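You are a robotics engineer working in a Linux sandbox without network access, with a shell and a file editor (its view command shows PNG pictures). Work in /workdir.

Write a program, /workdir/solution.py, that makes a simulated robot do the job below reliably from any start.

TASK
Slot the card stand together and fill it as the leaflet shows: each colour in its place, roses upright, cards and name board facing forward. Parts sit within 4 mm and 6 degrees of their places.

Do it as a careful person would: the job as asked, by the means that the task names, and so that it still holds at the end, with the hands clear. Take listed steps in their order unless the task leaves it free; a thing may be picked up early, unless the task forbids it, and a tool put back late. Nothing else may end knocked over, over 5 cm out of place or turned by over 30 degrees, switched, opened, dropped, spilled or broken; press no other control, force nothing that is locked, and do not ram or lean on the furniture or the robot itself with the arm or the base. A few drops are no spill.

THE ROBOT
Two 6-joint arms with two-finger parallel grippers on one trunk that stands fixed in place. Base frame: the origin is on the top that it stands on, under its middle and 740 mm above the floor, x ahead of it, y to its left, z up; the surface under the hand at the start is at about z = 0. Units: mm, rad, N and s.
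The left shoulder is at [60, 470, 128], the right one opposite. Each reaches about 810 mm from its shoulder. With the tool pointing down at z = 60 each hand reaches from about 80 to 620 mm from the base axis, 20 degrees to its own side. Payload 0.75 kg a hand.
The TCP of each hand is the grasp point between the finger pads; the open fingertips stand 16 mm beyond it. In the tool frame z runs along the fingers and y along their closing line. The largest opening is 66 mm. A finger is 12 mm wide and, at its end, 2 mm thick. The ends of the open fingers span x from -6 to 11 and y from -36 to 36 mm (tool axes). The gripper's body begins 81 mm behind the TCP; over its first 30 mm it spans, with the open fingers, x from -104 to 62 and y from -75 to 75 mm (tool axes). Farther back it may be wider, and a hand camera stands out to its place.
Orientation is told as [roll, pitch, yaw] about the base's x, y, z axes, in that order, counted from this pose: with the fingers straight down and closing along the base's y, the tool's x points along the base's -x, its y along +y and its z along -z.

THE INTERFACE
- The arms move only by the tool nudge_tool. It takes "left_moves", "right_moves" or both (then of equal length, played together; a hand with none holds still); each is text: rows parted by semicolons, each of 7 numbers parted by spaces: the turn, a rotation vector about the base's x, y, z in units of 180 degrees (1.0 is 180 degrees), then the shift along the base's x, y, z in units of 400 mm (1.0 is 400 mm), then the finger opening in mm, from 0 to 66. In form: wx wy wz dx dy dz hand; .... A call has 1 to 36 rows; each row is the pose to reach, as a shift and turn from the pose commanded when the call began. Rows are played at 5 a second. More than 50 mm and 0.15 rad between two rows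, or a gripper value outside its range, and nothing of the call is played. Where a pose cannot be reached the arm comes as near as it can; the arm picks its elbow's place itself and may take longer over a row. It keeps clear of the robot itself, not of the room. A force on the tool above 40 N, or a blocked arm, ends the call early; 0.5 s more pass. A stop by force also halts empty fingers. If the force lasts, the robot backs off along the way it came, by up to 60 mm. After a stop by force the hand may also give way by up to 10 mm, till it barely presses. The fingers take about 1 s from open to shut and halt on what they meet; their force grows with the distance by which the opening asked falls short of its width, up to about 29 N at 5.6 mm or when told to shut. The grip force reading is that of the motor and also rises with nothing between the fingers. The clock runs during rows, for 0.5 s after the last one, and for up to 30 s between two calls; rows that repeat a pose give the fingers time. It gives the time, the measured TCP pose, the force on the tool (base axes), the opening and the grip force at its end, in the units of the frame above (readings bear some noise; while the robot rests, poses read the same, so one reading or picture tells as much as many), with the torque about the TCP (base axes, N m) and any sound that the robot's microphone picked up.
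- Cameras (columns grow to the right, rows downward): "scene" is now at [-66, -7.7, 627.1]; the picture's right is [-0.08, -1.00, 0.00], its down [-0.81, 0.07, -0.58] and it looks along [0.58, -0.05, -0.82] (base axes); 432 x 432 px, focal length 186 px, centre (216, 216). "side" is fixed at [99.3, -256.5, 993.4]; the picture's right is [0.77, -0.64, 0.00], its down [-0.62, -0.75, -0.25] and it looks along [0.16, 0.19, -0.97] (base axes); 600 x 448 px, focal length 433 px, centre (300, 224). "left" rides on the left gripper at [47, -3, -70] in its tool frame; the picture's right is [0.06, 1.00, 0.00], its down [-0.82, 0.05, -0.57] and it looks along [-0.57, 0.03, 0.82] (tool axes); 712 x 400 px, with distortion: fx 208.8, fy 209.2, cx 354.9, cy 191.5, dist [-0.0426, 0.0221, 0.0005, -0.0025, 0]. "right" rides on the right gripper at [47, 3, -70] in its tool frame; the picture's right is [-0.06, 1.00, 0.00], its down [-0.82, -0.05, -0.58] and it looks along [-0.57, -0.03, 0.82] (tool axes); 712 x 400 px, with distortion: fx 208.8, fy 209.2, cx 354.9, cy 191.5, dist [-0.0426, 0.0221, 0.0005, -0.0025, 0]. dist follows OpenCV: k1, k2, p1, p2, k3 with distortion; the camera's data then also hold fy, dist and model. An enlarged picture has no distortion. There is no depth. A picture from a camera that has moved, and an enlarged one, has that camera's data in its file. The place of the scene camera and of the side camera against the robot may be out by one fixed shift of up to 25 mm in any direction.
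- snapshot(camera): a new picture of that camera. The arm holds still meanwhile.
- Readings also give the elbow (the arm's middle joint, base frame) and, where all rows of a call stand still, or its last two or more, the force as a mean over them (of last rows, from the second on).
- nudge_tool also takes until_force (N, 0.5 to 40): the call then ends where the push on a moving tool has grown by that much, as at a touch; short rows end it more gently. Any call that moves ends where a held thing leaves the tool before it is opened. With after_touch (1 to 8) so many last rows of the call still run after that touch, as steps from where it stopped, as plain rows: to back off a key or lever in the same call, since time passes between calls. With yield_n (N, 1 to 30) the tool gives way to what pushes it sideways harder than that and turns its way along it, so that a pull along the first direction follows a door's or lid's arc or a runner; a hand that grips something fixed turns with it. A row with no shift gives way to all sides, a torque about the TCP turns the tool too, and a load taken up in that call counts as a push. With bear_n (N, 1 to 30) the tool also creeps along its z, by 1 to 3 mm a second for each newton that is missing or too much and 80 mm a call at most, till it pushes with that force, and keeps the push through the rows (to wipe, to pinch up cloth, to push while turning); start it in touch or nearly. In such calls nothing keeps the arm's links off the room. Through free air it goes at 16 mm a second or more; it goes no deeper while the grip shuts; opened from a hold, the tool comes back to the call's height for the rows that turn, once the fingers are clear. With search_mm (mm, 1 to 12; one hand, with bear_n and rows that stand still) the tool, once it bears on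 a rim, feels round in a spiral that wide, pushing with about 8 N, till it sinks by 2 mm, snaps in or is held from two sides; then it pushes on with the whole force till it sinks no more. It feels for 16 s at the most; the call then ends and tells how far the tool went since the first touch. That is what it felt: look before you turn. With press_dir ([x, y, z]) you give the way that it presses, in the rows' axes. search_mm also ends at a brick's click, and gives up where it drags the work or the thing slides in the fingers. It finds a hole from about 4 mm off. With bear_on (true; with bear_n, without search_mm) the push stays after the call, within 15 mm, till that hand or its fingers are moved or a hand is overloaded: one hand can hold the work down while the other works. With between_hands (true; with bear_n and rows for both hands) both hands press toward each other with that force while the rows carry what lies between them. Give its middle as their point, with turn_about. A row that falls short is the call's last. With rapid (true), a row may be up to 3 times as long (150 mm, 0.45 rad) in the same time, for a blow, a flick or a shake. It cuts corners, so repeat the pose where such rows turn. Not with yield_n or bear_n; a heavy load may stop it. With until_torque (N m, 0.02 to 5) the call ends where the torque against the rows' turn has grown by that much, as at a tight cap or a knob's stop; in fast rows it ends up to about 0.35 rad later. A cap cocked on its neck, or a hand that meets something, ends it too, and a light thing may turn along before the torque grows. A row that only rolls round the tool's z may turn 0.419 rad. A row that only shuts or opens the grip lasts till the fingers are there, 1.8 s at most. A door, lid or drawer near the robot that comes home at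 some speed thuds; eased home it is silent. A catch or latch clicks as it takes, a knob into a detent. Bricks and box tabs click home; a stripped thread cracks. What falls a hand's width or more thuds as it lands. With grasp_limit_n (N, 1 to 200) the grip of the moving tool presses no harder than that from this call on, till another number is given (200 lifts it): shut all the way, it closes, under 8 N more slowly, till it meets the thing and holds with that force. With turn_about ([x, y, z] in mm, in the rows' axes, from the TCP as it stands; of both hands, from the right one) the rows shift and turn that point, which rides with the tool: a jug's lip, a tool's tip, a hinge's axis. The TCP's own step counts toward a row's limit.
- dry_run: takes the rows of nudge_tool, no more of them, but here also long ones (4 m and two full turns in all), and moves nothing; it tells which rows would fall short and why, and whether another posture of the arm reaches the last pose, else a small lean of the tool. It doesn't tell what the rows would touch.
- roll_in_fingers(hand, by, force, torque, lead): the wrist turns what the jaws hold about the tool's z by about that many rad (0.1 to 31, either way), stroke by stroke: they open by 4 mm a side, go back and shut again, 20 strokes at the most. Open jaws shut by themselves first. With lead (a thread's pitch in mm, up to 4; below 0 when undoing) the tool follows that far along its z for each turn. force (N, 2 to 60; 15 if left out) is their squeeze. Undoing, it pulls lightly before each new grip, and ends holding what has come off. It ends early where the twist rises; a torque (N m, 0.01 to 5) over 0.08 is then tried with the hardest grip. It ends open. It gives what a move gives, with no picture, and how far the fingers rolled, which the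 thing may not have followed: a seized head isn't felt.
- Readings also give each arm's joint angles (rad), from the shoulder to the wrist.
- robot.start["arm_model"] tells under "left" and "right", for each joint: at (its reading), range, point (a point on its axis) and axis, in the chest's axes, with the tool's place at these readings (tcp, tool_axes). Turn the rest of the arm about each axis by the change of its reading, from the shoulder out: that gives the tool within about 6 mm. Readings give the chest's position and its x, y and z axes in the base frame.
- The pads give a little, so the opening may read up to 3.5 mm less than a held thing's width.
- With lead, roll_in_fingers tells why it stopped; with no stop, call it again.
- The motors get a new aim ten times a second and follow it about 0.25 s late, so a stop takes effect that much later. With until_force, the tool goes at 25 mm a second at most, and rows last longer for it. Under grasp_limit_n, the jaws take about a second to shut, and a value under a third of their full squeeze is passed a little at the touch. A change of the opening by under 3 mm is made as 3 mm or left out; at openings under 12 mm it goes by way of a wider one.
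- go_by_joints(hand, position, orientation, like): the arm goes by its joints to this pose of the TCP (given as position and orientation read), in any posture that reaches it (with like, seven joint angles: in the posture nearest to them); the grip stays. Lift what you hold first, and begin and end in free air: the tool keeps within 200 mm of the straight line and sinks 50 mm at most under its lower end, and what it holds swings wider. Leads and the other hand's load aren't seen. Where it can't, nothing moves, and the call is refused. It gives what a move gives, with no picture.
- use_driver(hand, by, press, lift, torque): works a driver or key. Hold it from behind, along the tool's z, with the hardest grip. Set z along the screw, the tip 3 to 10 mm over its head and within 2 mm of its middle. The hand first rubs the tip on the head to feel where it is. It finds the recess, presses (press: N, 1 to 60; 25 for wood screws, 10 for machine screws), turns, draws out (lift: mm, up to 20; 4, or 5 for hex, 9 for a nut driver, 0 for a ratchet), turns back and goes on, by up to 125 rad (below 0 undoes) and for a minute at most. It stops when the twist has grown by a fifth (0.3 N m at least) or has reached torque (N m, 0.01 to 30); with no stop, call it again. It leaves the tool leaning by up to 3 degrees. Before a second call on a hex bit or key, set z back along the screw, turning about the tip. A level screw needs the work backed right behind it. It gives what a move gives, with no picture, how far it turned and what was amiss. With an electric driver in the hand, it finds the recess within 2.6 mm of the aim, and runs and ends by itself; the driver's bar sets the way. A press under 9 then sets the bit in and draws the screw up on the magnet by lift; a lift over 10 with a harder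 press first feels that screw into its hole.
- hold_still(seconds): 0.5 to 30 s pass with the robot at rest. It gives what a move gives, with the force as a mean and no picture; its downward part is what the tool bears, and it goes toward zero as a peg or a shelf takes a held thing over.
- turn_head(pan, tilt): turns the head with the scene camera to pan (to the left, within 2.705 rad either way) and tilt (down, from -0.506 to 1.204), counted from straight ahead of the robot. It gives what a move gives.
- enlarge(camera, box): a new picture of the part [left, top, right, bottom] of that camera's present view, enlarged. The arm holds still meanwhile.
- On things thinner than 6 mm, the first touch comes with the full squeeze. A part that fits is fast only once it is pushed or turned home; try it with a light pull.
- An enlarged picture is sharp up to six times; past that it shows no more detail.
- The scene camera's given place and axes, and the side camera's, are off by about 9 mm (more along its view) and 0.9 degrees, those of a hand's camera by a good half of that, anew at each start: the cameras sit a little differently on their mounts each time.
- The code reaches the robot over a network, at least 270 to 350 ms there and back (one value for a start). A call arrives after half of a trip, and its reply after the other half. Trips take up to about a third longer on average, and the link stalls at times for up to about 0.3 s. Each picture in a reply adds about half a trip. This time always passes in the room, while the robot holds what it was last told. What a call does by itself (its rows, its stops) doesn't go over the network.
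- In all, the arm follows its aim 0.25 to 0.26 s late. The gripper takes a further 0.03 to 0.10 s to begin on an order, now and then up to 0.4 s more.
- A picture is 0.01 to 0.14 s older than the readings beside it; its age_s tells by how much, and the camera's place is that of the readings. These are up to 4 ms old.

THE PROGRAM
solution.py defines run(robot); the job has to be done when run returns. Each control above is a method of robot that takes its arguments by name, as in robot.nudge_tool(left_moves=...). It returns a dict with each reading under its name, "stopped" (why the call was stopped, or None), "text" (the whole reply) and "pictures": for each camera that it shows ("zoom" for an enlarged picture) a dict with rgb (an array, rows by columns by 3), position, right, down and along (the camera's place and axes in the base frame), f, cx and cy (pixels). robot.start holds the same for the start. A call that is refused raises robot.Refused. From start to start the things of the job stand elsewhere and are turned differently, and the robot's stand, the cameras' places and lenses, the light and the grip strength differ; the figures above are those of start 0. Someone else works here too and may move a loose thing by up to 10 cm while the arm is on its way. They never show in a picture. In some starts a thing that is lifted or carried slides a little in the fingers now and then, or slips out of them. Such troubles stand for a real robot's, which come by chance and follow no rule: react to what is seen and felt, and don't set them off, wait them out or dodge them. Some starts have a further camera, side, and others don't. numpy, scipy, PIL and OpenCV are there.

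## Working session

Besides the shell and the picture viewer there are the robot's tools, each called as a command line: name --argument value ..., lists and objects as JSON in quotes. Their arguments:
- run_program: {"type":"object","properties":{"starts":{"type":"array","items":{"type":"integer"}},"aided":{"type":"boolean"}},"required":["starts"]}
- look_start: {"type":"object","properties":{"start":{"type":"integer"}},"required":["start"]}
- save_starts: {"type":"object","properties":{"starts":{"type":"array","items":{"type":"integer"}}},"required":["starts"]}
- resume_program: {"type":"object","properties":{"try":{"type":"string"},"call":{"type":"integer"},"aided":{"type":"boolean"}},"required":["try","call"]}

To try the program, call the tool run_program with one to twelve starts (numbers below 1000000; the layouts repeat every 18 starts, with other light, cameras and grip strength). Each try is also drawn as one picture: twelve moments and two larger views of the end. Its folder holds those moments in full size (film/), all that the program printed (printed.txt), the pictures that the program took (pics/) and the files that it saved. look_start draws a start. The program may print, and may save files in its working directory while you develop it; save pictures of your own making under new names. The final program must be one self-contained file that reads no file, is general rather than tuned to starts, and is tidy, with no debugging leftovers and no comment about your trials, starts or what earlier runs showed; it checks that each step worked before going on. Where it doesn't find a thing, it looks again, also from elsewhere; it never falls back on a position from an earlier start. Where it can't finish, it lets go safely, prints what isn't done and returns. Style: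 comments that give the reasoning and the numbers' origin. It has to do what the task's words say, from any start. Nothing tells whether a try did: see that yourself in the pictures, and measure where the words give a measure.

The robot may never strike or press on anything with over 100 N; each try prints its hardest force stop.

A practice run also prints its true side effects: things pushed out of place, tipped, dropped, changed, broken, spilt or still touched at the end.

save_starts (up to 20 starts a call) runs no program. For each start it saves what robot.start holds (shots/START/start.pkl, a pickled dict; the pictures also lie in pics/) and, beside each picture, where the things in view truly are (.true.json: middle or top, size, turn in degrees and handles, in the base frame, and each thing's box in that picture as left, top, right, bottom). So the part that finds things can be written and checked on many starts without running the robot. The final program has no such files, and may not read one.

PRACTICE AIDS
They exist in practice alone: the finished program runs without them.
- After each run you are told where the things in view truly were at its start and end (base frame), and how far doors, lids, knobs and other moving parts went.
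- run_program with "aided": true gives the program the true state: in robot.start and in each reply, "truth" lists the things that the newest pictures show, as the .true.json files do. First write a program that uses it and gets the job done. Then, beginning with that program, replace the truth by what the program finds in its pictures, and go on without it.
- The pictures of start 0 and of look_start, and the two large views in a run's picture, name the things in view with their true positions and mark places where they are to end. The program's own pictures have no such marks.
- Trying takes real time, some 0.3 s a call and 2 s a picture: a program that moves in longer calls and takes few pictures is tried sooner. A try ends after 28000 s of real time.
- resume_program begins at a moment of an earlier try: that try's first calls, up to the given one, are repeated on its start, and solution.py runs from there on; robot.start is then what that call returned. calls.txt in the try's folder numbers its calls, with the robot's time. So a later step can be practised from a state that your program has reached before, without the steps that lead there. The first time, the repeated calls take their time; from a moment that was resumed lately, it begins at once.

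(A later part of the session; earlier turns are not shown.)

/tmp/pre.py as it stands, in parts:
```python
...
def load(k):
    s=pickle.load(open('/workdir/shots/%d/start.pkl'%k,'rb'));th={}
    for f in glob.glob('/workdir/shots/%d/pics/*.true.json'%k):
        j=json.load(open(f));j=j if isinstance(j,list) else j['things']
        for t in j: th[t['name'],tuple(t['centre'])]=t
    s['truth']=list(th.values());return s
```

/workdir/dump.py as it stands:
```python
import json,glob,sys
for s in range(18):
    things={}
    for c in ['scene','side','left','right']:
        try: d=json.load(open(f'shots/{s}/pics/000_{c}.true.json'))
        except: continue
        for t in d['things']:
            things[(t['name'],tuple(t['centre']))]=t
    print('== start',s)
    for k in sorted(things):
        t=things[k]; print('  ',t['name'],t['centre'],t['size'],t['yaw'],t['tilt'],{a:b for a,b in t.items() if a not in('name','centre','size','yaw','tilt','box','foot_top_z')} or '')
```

View /workdir/start0/pics/000_scene.png

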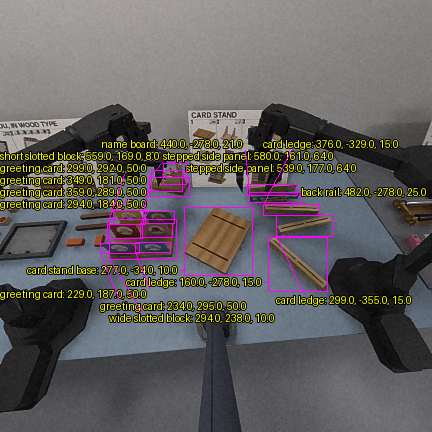

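```bash
cd /workdir && ls runs runs/011_start9 runs/011_start9/film pics; cat runs/011_start9/log.txt | cut -c1-220; python3 dump.py | cut -c1-260 | head -60
```

```text
pics:
a.png
b.png
scene_0.png
scene_1.png
side_0.png
side_1.png

runs:
002_start1
003_start0
004_start0
005_start0
005_start1
005_start2
006_start4
007_start0
007_start3
007_start9
008_start0
008_start3
008_start9
009_start0
010_start0
011_start9

runs/011_start9:
calls.txt
film
film.png
fit
log.txt
pics
printed.txt
solution.py

runs/011_start9/film:
00_0s.png
01_14s.png
02_31s.png
03_45s.png
04_58s.png
05_76s.png
06_88s.png
07_106s.png
08_122s.png
09_136s.png
10_163s.png
11_174s.png
look scene [1, 2] 0.5s base 1.00/255 pb 1.00/57 panel0 0.94/31 panel1 0.97/32 ledge0 1.00/106 ledge1 0.99/95 ledge2 1.00/93 bb 1.00/51 board 0.95/37 rail 1.00/41 cb 0.91/106 purple 1.00/33 blue 0.95/37 red 1.00/28 pink 0
look cal [3] 0.3s base 1.00/82 pb 0.82/22 ledge0 1.00/31 rail 0.81/16 cb 0.98/64 blue 0.91/32 pink 0.75/36 yellow 0.81/21 green 0.65/26 finger 0.68/40 finger 0.68/40
look cal [4] 0.2s base 0.99/124 pb 0.93/42 panel0 0.86/21 ledge0 1.00/29 ledge1 0.97/30 ledge2 1.00/27 rail 0.71/17 finger 0.68/40 finger 0.60/40
look cal [5, 6] 0.3s base 0.96/170 ledge0 1.00/74 ledge1 0.96/139 ledge2 0.99/117 bb 0.98/60 board 1.00/47 rail 0.98/50 finger 0.71/49 finger 0.72/67
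left [-0.29  0.15  0.25  0.96 -0.65  2.88] [-0.1   0.06  0.27 -0.07 -0.11 -0.07] [ 3.14  0.38 -0.11 -0.3   0.28 -0.07]
look cal [7] 0.4s base 0.91/104 pb 0.80/25 ledge0 1.00/16 ledge1 0.93/92 ledge2 1.00/79 bb 0.93/27 board 0.88/26 rail 0.81/21 cb 0.68/31 finger 0.59/44 finger 0.61/46
look cal [8] 0.2s base 1.00/123 pb 0.78/23 ledge2 1.00/28 board 0.97/35 rail 0.91/32 cb 1.00/28 pink 0.89/18 finger 0.60/45 finger 0.59/46
look cal [9, 10] 0.3s base 0.95/199 pb 0.85/46 panel0 0.81/43 cb 0.99/79 blue 1.00/22 red 0.68/28 pink 0.95/44 green 0.82/38 finger 0.68/76 finger 0.71/62
right [-0.27 -0.55  0.35  3.08 -1.92  2.87] [-2.77 -1.27 -1.32  0.37 -0.12 -0.07] [-4.81  1.83  2.12 -0.05  0.04 -0.03]
look pre [11, 12] 0.3s base 1.00/71 pb 0.92/159 panel0 0.87/164 panel1 0.92/153 ledge1 1.00/51 ledge2 0.95/41 bb 0.90/21 board 1.00/17 rail 0.89/19
look pre [13] 0.1s base 0.96/103 pb 0.76/46 panel0 0.93/89 panel1 0.84/51 ledge0 0.74/31
grasp miss [ 2.   -2.67 -3.44 -0.3   0.01  0.34] [ 0.3 -0.4  1.4]
grasp miss [ 1.75  0.2   1.76  0.29 -0.28 -0.16] [-2.4  1.9  1.6]
grasp miss [ 1.21  0.26  2.05  0.08 -0.06  0.15] [-4.2  1.7  0.4]
grasp miss [-0.68  0.18 -0.84  0.05  0.05  0.44] [-3.2  2.1  1.7]
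look at [14] 0.2s base 0.92/61 pb 0.32/84 panel0 0.19/31 panel1 0.78/60 ledge0 0.88/17
part in hand before [-0.82  0.23 -1.05  0.05 -0.01  0.42]
width 5.1 [-2.5  1.6  2.1]
width 5.1 [ 0.   0.4 -3.5]
look held [15, 16] 0.3s base 0.95/84 pb 0.56/153 panel0 0.55/125 panel1 0.85/111 ledge0 0.95/41
in hand [ 0.28 -0.96 -0.1   0.01  0.18 -0.36] [0.37 0.29 0.3  0.24 0.27 0.34]
look hover [17, 18, 19] 0.5s base 0.84/280 pb 0.91/74 panel0 0.64/138 ledge0 1.00/37 ledge1 0.94/35 ledge2 1.00/112 bb 0.94/17 board 0.89/45 rail 0.65/31 cb 0.89/44 pink 0.83/18
  in hand [ 0.39 -0.71  0.14 -0.06  0.16 -0.32] rel [-1.61  1.79 15.31  0.1   0.35 -0.19] doubt [0.19 0.27 0.26 0.16 0.15 0.16] base [274.2  -31.8   -0.     0.    -0.   174.75]
hover miss [-3.8   0.61 -3.99 -0.11  0.53  0.14] [ 0.3 -0.6  2. ]
hover miss [-0.02  1.35  0.34 -0.06 -0.05  0.26] [-0.1 -1.7  1.7]
look hover [20, 21, 22] 0.4s base 0.77/263 pb 0.92/73 panel0 0.64/129 ledge0 1.00/28 ledge1 0.93/29 ledge2 0.98/111 board 0.92/36 rail 0.77/30 cb 0.95/39 pink 0.71/17
  in hand [ 0.42 -0.63  0.39 -0.06  0.27 -0.4 ] rel [ 1.65 -0.16  3.37 -0.35  0.02 -0.18] doubt [0.14 0.24 0.23 0.14 0.1  0.11] base [274.21 -31.81  -0.     0.    -0.   174.76]
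hover miss [-0.59  0.57  1.73  0.21 -0.08 -0.3 ] [ 1.5 -2.4  1.6]
hover miss [ 0.25 -0.24  2.39 -0.05 -0.05  0.09] [ 1.5 -3.4  0.8]
hover miss [-0.49 -0.13  0.28 -0.07 -0.1   0.2 ] [ 0.3 -3.5  0.9]
try miss [-0.32 -0.05 -2.79  0.    0.37 -0.28] [ 0.4 -1.9  2. ] 5.1
look try [23, 24, 25] 0.5s base 0.74/265 pb 0.90/69 panel0 0.63/148 ledge0 0.96/27 ledge1 0.93/27 ledge2 0.99/110 board 0.91/32 rail 0.83/30 cb 0.92/36 pink 0.75/16
  in hand [ 0.44 -0.59  0.49 -0.04  0.31 -0.44] rel [ 0.53 -0.38 -2.37  0.15  0.12  0.27] doubt [0.13 0.22 0.22 0.12 0.08 0.09] base [274.21 -31.82  -0.     0.    -0.   174.77]
try miss [ 1.36 -0.62 -1.78  0.01  0.03  0.07] [0.1 1.3 2.1] 5.1
look try [26, 27, 28] 0.5s base 0.65/266 pb 0.90/69 panel0 0.61/143 ledge0 0.96/27 ledge1 0.93/29 ledge2 0.99/111 board 0.94/33 rail 0.87/30 cb 0.92/36 pink 0.71/17
  in hand [ 0.46 -0.59  0.57  0.02  0.31 -0.45] rel [ 0.38 -1.65 -3.35 -0.02  0.01 -0.12] doubt [0.11 0.21 0.2  0.11 0.08 0.08] base [274.17 -31.79  -0.     0.    -0.   174.75]
[-0.9  1.2  2.4]
look down [29, 30, 31] 0.4s base 0.71/266 pb 0.97/60 panel0 0.59/159 ledge0 0.96/24 ledge1 0.96/27 ledge2 1.00/110 board 0.96/24 rail 0.73/30 cb 0.97/38
  in hand [ 0.45 -0.6   0.66  0.07  0.36 -0.48] rel [  0.07  -0.86 -10.91   0.19   0.06  -0.1 ] doubt [0.11 0.21 0.2  0.11 0.07 0.07] base [274.14 -31.76  -0.     0.    -0.   174.74]
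look done [32, 33, 34] 0.4s base 0.87/247 pb 0.94/53 panel0 0.78/274 ledge0 0.84/37 ledge1 0.94/34 ledge2 0.99/135 bb 0.72/25 board 0.91/34 rail 0.71/31 cb 0.90/67 blue 1.00/16
placed [70.29 -0.62  5.92 -0.09  0.01 -0.26]
look pre [35, 36] 0.2s base 1.00/35 pb 0.95/172 panel1 0.81/175 ledge2 0.96/46 bb 1.00/28 board 1.00/18
look pre [37] 0.2s base 1.00/82 pb 0.99/84 panel0 0.93/27 panel1 0.97/89 ledge0 0.74/23
grasp miss [-0.25 -0.59 -2.54 -0.05  0.23 -0.05] [ 1.5 -0.5  2.3]
grasp miss [ 1.55 -0.65  1.38  0.16 -0.2  -0.11] [-3.3  1.3  1. ]
grasp miss [ 1.31 -0.55  0.89  0.07 -0.28  0.17] [-6.4  2.5 -0.4]
grasp miss [ 0.03  1.28 -0.23 -0.16  0.    0.28] [-6.6  2.4  1.1]
look at [38] 0.1s base 0.97/61 pb 0.56/110 panel1 0.12/32 ledge0 0.79/19
part in hand before [-0.85 -1.02  0.42 -0.01  0.25  0.32]
width 5.1 [-5.3  2.9  0.6]
width 5.1 [-2.6  0.6 -3.1]
look held [39, 40] 0.2s base 0.93/81 pb 0.78/212 panel1 0.59/134 ledge0 0.93/40
in hand [ 1.14  0.41 -0.97  0.36 -0.05 -0.42] [0.3  0.35 0.33 0.2  0.24 0.3 ]
look hover [41, 42, 43] 0.5s base 0.82/256 pb 1.00/57 panel0 0.78/267 panel1 0.71/179 ledge0 1.00/50 ledge1 0.83/42 ledge2 0.97/116 bb 0.95/21 board 0.98/59 rail 0.96/48 cb 0.86/65 blue 0.72/29 red 1.00/19 pink 0.91/32 g
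  in hand [ 0.96  0.41 -0.34  0.44 -0.02 -0.36] rel [-2.75  2.22 13.95  0.66  0.44  0.33] doubt [0.18 0.2  0.17 0.11 0.14 0.14] base [274.02 -31.67  -0.     0.    -0.   174.71]
hover miss [-2.52 -0.62 -1.16  0.17  0.72 -0.45] [ 0.8 -1.6  1.4]
hover miss [-2.18 -1.09 -2.85 -0.13  0.29 -0.01] [ 0.6 -1.4  3.2]
look hover [44, 45, 46] 0.5s base 0.89/219 pb 1.00/54 panel0 0.79/269 panel1 0.79/298 ledge0 1.00/46 ledge1 0.97/36 ledge2 0.98/112 bb 0.95/19 board 0.96/53 rail 0.95/37 cb 0.86/65 blue 0.69/32 pink 0.94/32 green 0.71/17
  in hand [ 0.85  0.25 -0.32  0.53 -0.05 -0.28] rel [-1.79  0.71  6.83  0.08  0.28 -0.15] doubt [0.12 0.16 0.13 0.08 0.09 0.09] base [274.   -31.65  -0.     0.    -0.   174.7 ]
hover miss [-0.38  0.94  2.03 -0.09 -0.04 -0.05] [ 0.7 -2.2  2.5]
hover miss [ 1.    0.99  3.45 -0.05 -0.35  0.1 ] [ 2.1 -3.6  1. ]
hover miss [ 0.32  0.03  0.39  0.01 -0.26  0.04] [ 2.1 -3.   1.1]
try miss [-0.58  0.93 -0.89  0.21  0.37  0.2 ] [ 2.2 -4.8  1.6] 5.1
look try [47, 48, 49] 0.5s base 0.71/185 pb 1.00/53 panel0 0.78/254 panel1 0.56/181 ledge0 0.97/39 ledge1 0.79/39 ledge2 0.98/111 bb 0.88/16 board 0.98/45 rail 0.88/34 cb 0.87/68 blue 0.70/33 pink 0.95/21
  in hand [ 0.83  0.24 -0.24  0.57  0.05 -0.25] rel [ 0.76  0.59 -5.13  0.12  0.07 -0.29] doubt [0.13 0.16 0.13 0.08 0.09 0.09] base [273.99 -31.62  -0.     0.    -0.   174.69]
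[ 0.  -1.3  2.1]
look down [50, 51, 52] 0.6s base 0.84/159 pb 1.00/55 panel0 0.77/240 panel1 0.69/253 ledge0 0.97/35 ledge1 0.93/30 ledge2 0.98/110 board 1.00/42 rail 0.91/32 cb 0.86/66 blue 0.71/31
  in hand [ 0.78  0.19 -0.2   0.59  0.11 -0.13] rel [  0.51   0.98 -10.57   0.2    0.28  -0.18] doubt [0.12 0.15 0.12 0.07 0.08 0.08] base [273.97 -31.61   0.     0.    -0.   174.69]
look done [53, 54, 55] 0.4s base 0.82/214 pb 1.00/87 panel0 0.82/257 panel1 0.78/289 ledge0 1.00/37 ledge1 0.92/53 ledge2 0.97/104 board 0.95/37 rail 0.95/21 cb 0.88/66 blue 0.82/28
placed [-69.85   0.15   6.01  -0.03  -0.11  -0.23]
== start 0
   back rail [482.0, -278.0, 25.0] [208.0, 6.0, 40.0] -89.0 0 
   card ledge [160.0, -278.0, 15.0] [208.0, 26.0, 30.0] -145.0 0 
   card ledge [299.0, -355.0, 15.0] [208.0, 26.0, 30.0] -81.0 0 
   card ledge [376.0, -329.0, 15.0] [208.0, 26.0, 30.0] -97.0 0 
   card stand base [277.0, -34.0, 10.0] [224.0, 162.0, 19.0] -33.0 0 
   greeting card [229.0, 187.0, 50.0] [90.0, 3.0, 90.0] -93.0 3 
   greeting card [234.0, 295.0, 50.0] [90.0, 3.0, 90.0] -93.0 3 
   greeting card [294.0, 184.0, 50.0] [90.0, 3.0, 90.0] -93.0 3 
   greeting card [299.0, 292.0, 50.0] [90.0, 3.0, 90.0] -93.0 3 
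   greeting card [349.0, 181.0, 50.0] [90.0, 3.0, 90.0] -93.0 3 
   greeting card [359.0, 289.0, 50.0] [90.0, 3.0, 90.0] -93.0 3 
   name board [440.0, -278.0, 21.0] [208.0, 6.0, 32.0] -89.0 0 
   short slotted block [559.0, 169.0, 8.0] [160.0, 72.0, 16.0] -110.0 0 
   stepped side panel [539.0, 177.0, 64.0] [6.0, 140.0, 118.0] 160.0 0 
   stepped side panel [580.0, 161.0, 64.0] [6.0, 140.0, 118.0] 160.0 0 
   wide slotted block [294.0, 238.0, 10.0] [212.0, 148.0, 20.0] -93.0 0 
== start 1
   back rail [467.0, -324.0, 25.0] [208.0, 6.0, 40.0] -89.0 0 
   card ledge [198.0, -284.0, 15.0] [208.0, 26.0, 30.0] -86.0 0 
   card ledge [291.0, -292.0, 15.0] [208.0, 26.0, 30.0] -93.0 0 
   card ledge [359.0, -298.0, 15.0] [208.0, 26.0, 30.0] -100.0 0 
   card stand base [369.0, -80.0, 10.0] [224.0, 162.0, 19.0] -178.0 0 
   greeting card [216.0, 225.0, 50.0] [90.0, 3.0, 90.0] -81.0 3 
   greeting card [232.0, 119.0, 50.0] [90.0, 3.0, 90.0] -81.0 3 
   greeting card [280.0, 235.0, 50.0] [90.0, 3.0, 90.0] -81.0 3 
   greeting card [296.0, 128.0, 50.0] [90.0, 3.0, 90.0] -81.0 3 
   greeting card [339.0, 244.0, 50.0] [90.0, 3.0, 90.0] -81.0 3 
   greeting card [351.0, 137.0, 50.0] [90.0, 3.0, 90.0] -81.0 3 
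   name board [425.0, -325.0, 21.0] [208.0, 6.0, 32.0] -89.0 0 
   short slotted block [528.0, 147.0, 8.0] [160.0, 72.0, 16.0] -67.0 0 
   stepped side panel [508.0, 138.0, 64.0] [6.0, 140.0, 118.0] -157.0 0 
   stepped side panel [548.0, 155.0, 64.0] [6.0, 140.0, 118.0] -157.0 0 
   wide slotted block [286.0, 181.0, 10.0] [212.0, 148.0, 20.0] -81.0 0 
== start 2
   back rail [432.0, -354.0, 25.0] [208.0, 6.0, 40.0] -73.0 0 
   card ledge [24.0, -200.0, 15.0] [208.0, 26.0, 30.0] -33.0 0 
   card ledge [290.0, -314.0, 15.0] [208.0, 26.0, 30.0] 110.0 0 
   card ledge [443.0, -75.0, 15.0] [208.0, 26.0, 30.0] -95.0 0 
   card stand base [284.0, -82.0, 10.0] [224.0, 162.0, 19.0] 7.0 0 
   greeting card [156.0, 242.0, 50.0] [90.0, 3.0, 90.0] -84.0 3 
   greeting card [167.0, 135.0, 50.0] [90.0, 3.0, 90.0] -84.0 3 
   greeting card [221.0, 249.0, 50.0] [90.0, 3.0, 90.0] -84.0 3 
   greeting card [231.0, 141.0, 50.0] [90.0, 3.0, 90.0] -84.0 3 
   greeting card [280.0, 255.0, 50.0] [90.0, 3.0, 90.0] -84.0 3 
   greeting card [286.0, 147.0, 50.0] [90.0, 3.0, 90.0] -84.0 3 
   name board [392.0, -366.0, 21.0] [208.0, 6.0, 32.0] -73.0 0 
   short slotted block [373.0, 136.0, 8.0] [160.0, 72.0, 16.0] -91.0 0 
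   stepped side panel [351.0, 136.0, 64.0] [6.0, 140.0, 118.0] 179.0 0 
   stepped side panel [395.0, 135.0, 64.0] [6.0, 140.0, 118.0] 179.0 0 
   wide slotted block [223.0, 195.0, 10.0] [212.0, 148.0, 20.0] -84.0 0 
== start 3
   back rail [467.0, -253.0, 25.0] [208.0, 6.0, 40.0] -97.0 0 
   card ledge [184.0, -285.0, 15.0] [208.0, 26.0, 30.0] -128.0 0 
   card ledge [305.0, -261.0, 15.0] [208.0, 26.0, 30.0] 80.0 0 
   card ledge [375.0, -250.0, 15.0] [208.0, 26.0, 30.0] -91.0 0 
   card stand base [193.0, -29.0, 10.0] [224.0, 162.0, 19.0] -1.0 0 
   greeting card [231.0, 157.0, 50.0] [90.0, 3.0, 90.0] -91.0 3 
   greeting card [232.0, 265.0, 50.0] [90.0, 3.0, 90.0] -91.0 3 
   greeting card [295.0, 156.0, 50.0] [90.0, 3.0, 90.0] -91.0 3 Exception ignored on flushing sys.stdout:
BrokenPipeError: [Errno 32] Broken pipe
```

View /workdir/runs/011_start9/film.png

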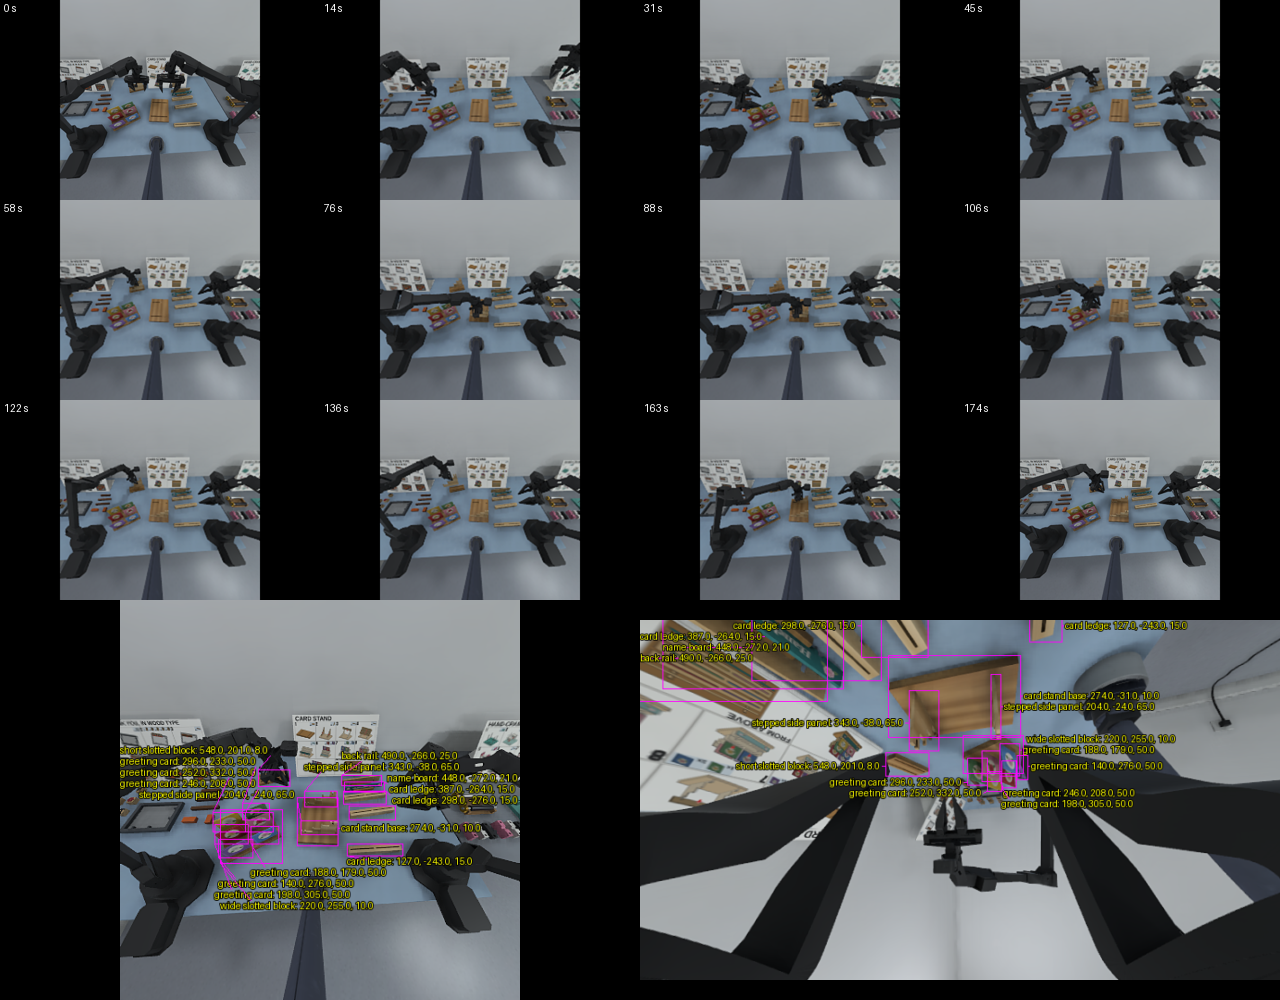

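```bash
cd /workdir && python3 - <<'E'
import json
for s in range(18):
    things={}
    for c in ['scene','side','left','right']:
        try: d=json.load(open(f'shots/{s}/pics/000_{c}.true.json'))
        except: continue
        for t in d['things']: things[(t['name'],tuple(t['centre']))]=t
    g=lambda n:' '.join('(%d,%d,%d)'%(t['centre'][0],t['centre'][1],t['yaw']) for k,t in sorted(things.items()) if k[0]==n)
    print(s,'base',g('card stand base'),'cb',g('wide slotted block'),'pb',g('short slotted block'),'rail',g('back rail'),'led',g('card ledge'))
E
cat runs/011_start9/calls.txt | head -20; cat runs/011_start9/printed.txt | tail -5; python3 -c "
import pickle
s=pickle.load(open('/workdir/shots/0/start.pkl','rb'));print(s.keys());print(s['text'][:1500])"
```

```text
0 base (277,-34,-33) cb (294,238,-93) pb (559,169,-110) rail (482,-278,-89) led (160,-278,-145) (299,-355,-81) (376,-329,-97)
1 base (369,-80,-178) cb (286,181,-81) pb (528,147,-67) rail (467,-324,-89) led (198,-284,-86) (291,-292,-93) (359,-298,-100)
2 base (284,-82,7) cb (223,195,-84) pb (373,136,-91) rail (432,-354,-73) led (24,-200,-33) (290,-314,110) (443,-75,-95)
3 base (193,-29,-1) cb (294,210,-91) pb  rail (467,-253,-97) led (184,-285,-128) (305,-261,80) (375,-250,-91)
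4 base (255,3,105) cb (291,290,-104) pb  rail (461,-265,-86) led (106,-225,88) (269,-274,-76) (365,-307,-89)
5 base (327,-105,-91) cb (232,171,-68) pb  rail (446,-382,-95) led (182,-252,-88) (249,-372,-100) (335,-360,82)
6 base (205,-41,-11) cb (285,281,-60) pb (526,258,-122) rail (472,-291,-85) led (161,-272,27) (289,-330,91) (357,-310,-82)
7 base (221,89,164) cb (274,370,-114) pb  rail (405,-148,-82) led (134,-194,-97) (256,-182,98) (312,-165,-90)
8 base (193,-51,4) cb (244,183,-122) pb  rail (470,-265,-90) led (176,-271,-14) (312,-265,-90) (372,-322,86)
9 base (274,-32,175) cb (220,255,-63) pb (547,201,-76) rail (490,-266,-83) led (127,-243,90) (298,-276,-84) (387,-264,-84)
10 base (338,-60,167) cb (260,204,-95) pb  rail (416,-357,-108) led (28,-202,-102) (220,-332,-88) (284,-316,-86)
11 base (236,-2,-155) cb (255,269,-78) pb (407,269,-89) rail (421,-300,-101) led (135,-276,-87) (192,-244,-94) (280,-298,-84)
12 base (207,-2,165) cb  pb  rail (413,-290,-76) led (62,-224,122) (232,-265,-88) (421,-3,-111)
13 base (209,32,-173) cb  pb  rail (421,-249,-104) led (34,-231,-121) (179,-196,80) (286,-196,-73)
14 base (234,90,-176) cb  pb  rail (460,-155,-96) led (144,-140,-32) (294,-207,-82) (362,-167,-88)
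15 base (265,-94,-14) cb (267,157,-115) pb  rail (467,-380,-99) led (220,-491,-120) (320,-374,-86) (374,-363,-89)
16 base (224,-21,-172) cb (235,260,-66) pb (476,261,-111) rail (458,-324,-91) led (251,-316,83) (321,-291,-88) (369,-267,-89)
17 base (270,-33,-14) cb (238,224,-84) pb (468,213,-95) rail (431,-303,-75) led (111,-291,-9) (256,-282,-95) (327,-297,-90)
1 4.3 s nudge_tool
2 8.8 s nudge_tool
3 9.2 s enlarge
4 9.6 s enlarge
5 13.9 s nudge_tool
6 14.3 s enlarge
7 17.8 s nudge_tool
8 18.1 s enlarge
9 18.8 s enlarge
10 19.3 s enlarge
11 22.3 s nudge_tool
12 25.9 s nudge_tool
13 26.3 s enlarge
14 29.9 s nudge_tool
15 30.2 s enlarge
16 30.9 s enlarge
17 31.4 s enlarge
18 34.5 s nudge_tool
19 37.3 s nudge_tool
20 37.7 s enlarge
dict_keys(['stopped', 'text', 'time', 'left_position', 'left_orientation', 'left_force', 'left_torque', 'left_width', 'left_grip_force', 'left_joint angles', 'left_elbow', 'right_position', 'right_orientation', 'right_force', 'right_torque', 'right_width', 'right_grip_force', 'right_joint angles', 'right_elbow', 'chest position', 'chest axes', 'head pan, tilt', 'pictures', 'arm_model'])
time: 0.0
left_position: [371.9, 188.5, 214.3]
left_orientation: [0.012, 0.012, -0.005]
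left_force: [0.5, 0.0, -0.3]
left_torque: [0.02, 0.01, 0.0]
left_width: 66.0
left_grip_force: 0.1
left_joint angles: [0.735, 0.22, 0.0, 1.33, 0.0, 1.609, 0.728]
left_elbow: [152.2, 387.2, 408.1]
right_position: [323.2, -140.2, 214.5]
right_orientation: [-0.014, 0.01, 0.003]
right_force: [-0.6, -0.4, -0.1]
right_torque: [0.01, 0.07, 0.02]
right_width: 66.0
right_grip_force: 0.1
right_joint angles: [0.897, 0.227, 0.0, 1.319, 0.0, 1.613, 0.892]
right_elbow: [138.1, -372.1, 407.1]
chest position: [-0.2, -0.0, 127.9]
chest axes: [[1.0, 0.0, 0.0], [0.0, 1.0, 0.0], [0.0, 0.0, 1.0]]
head pan, tilt: [-0.08, 0.955]
```

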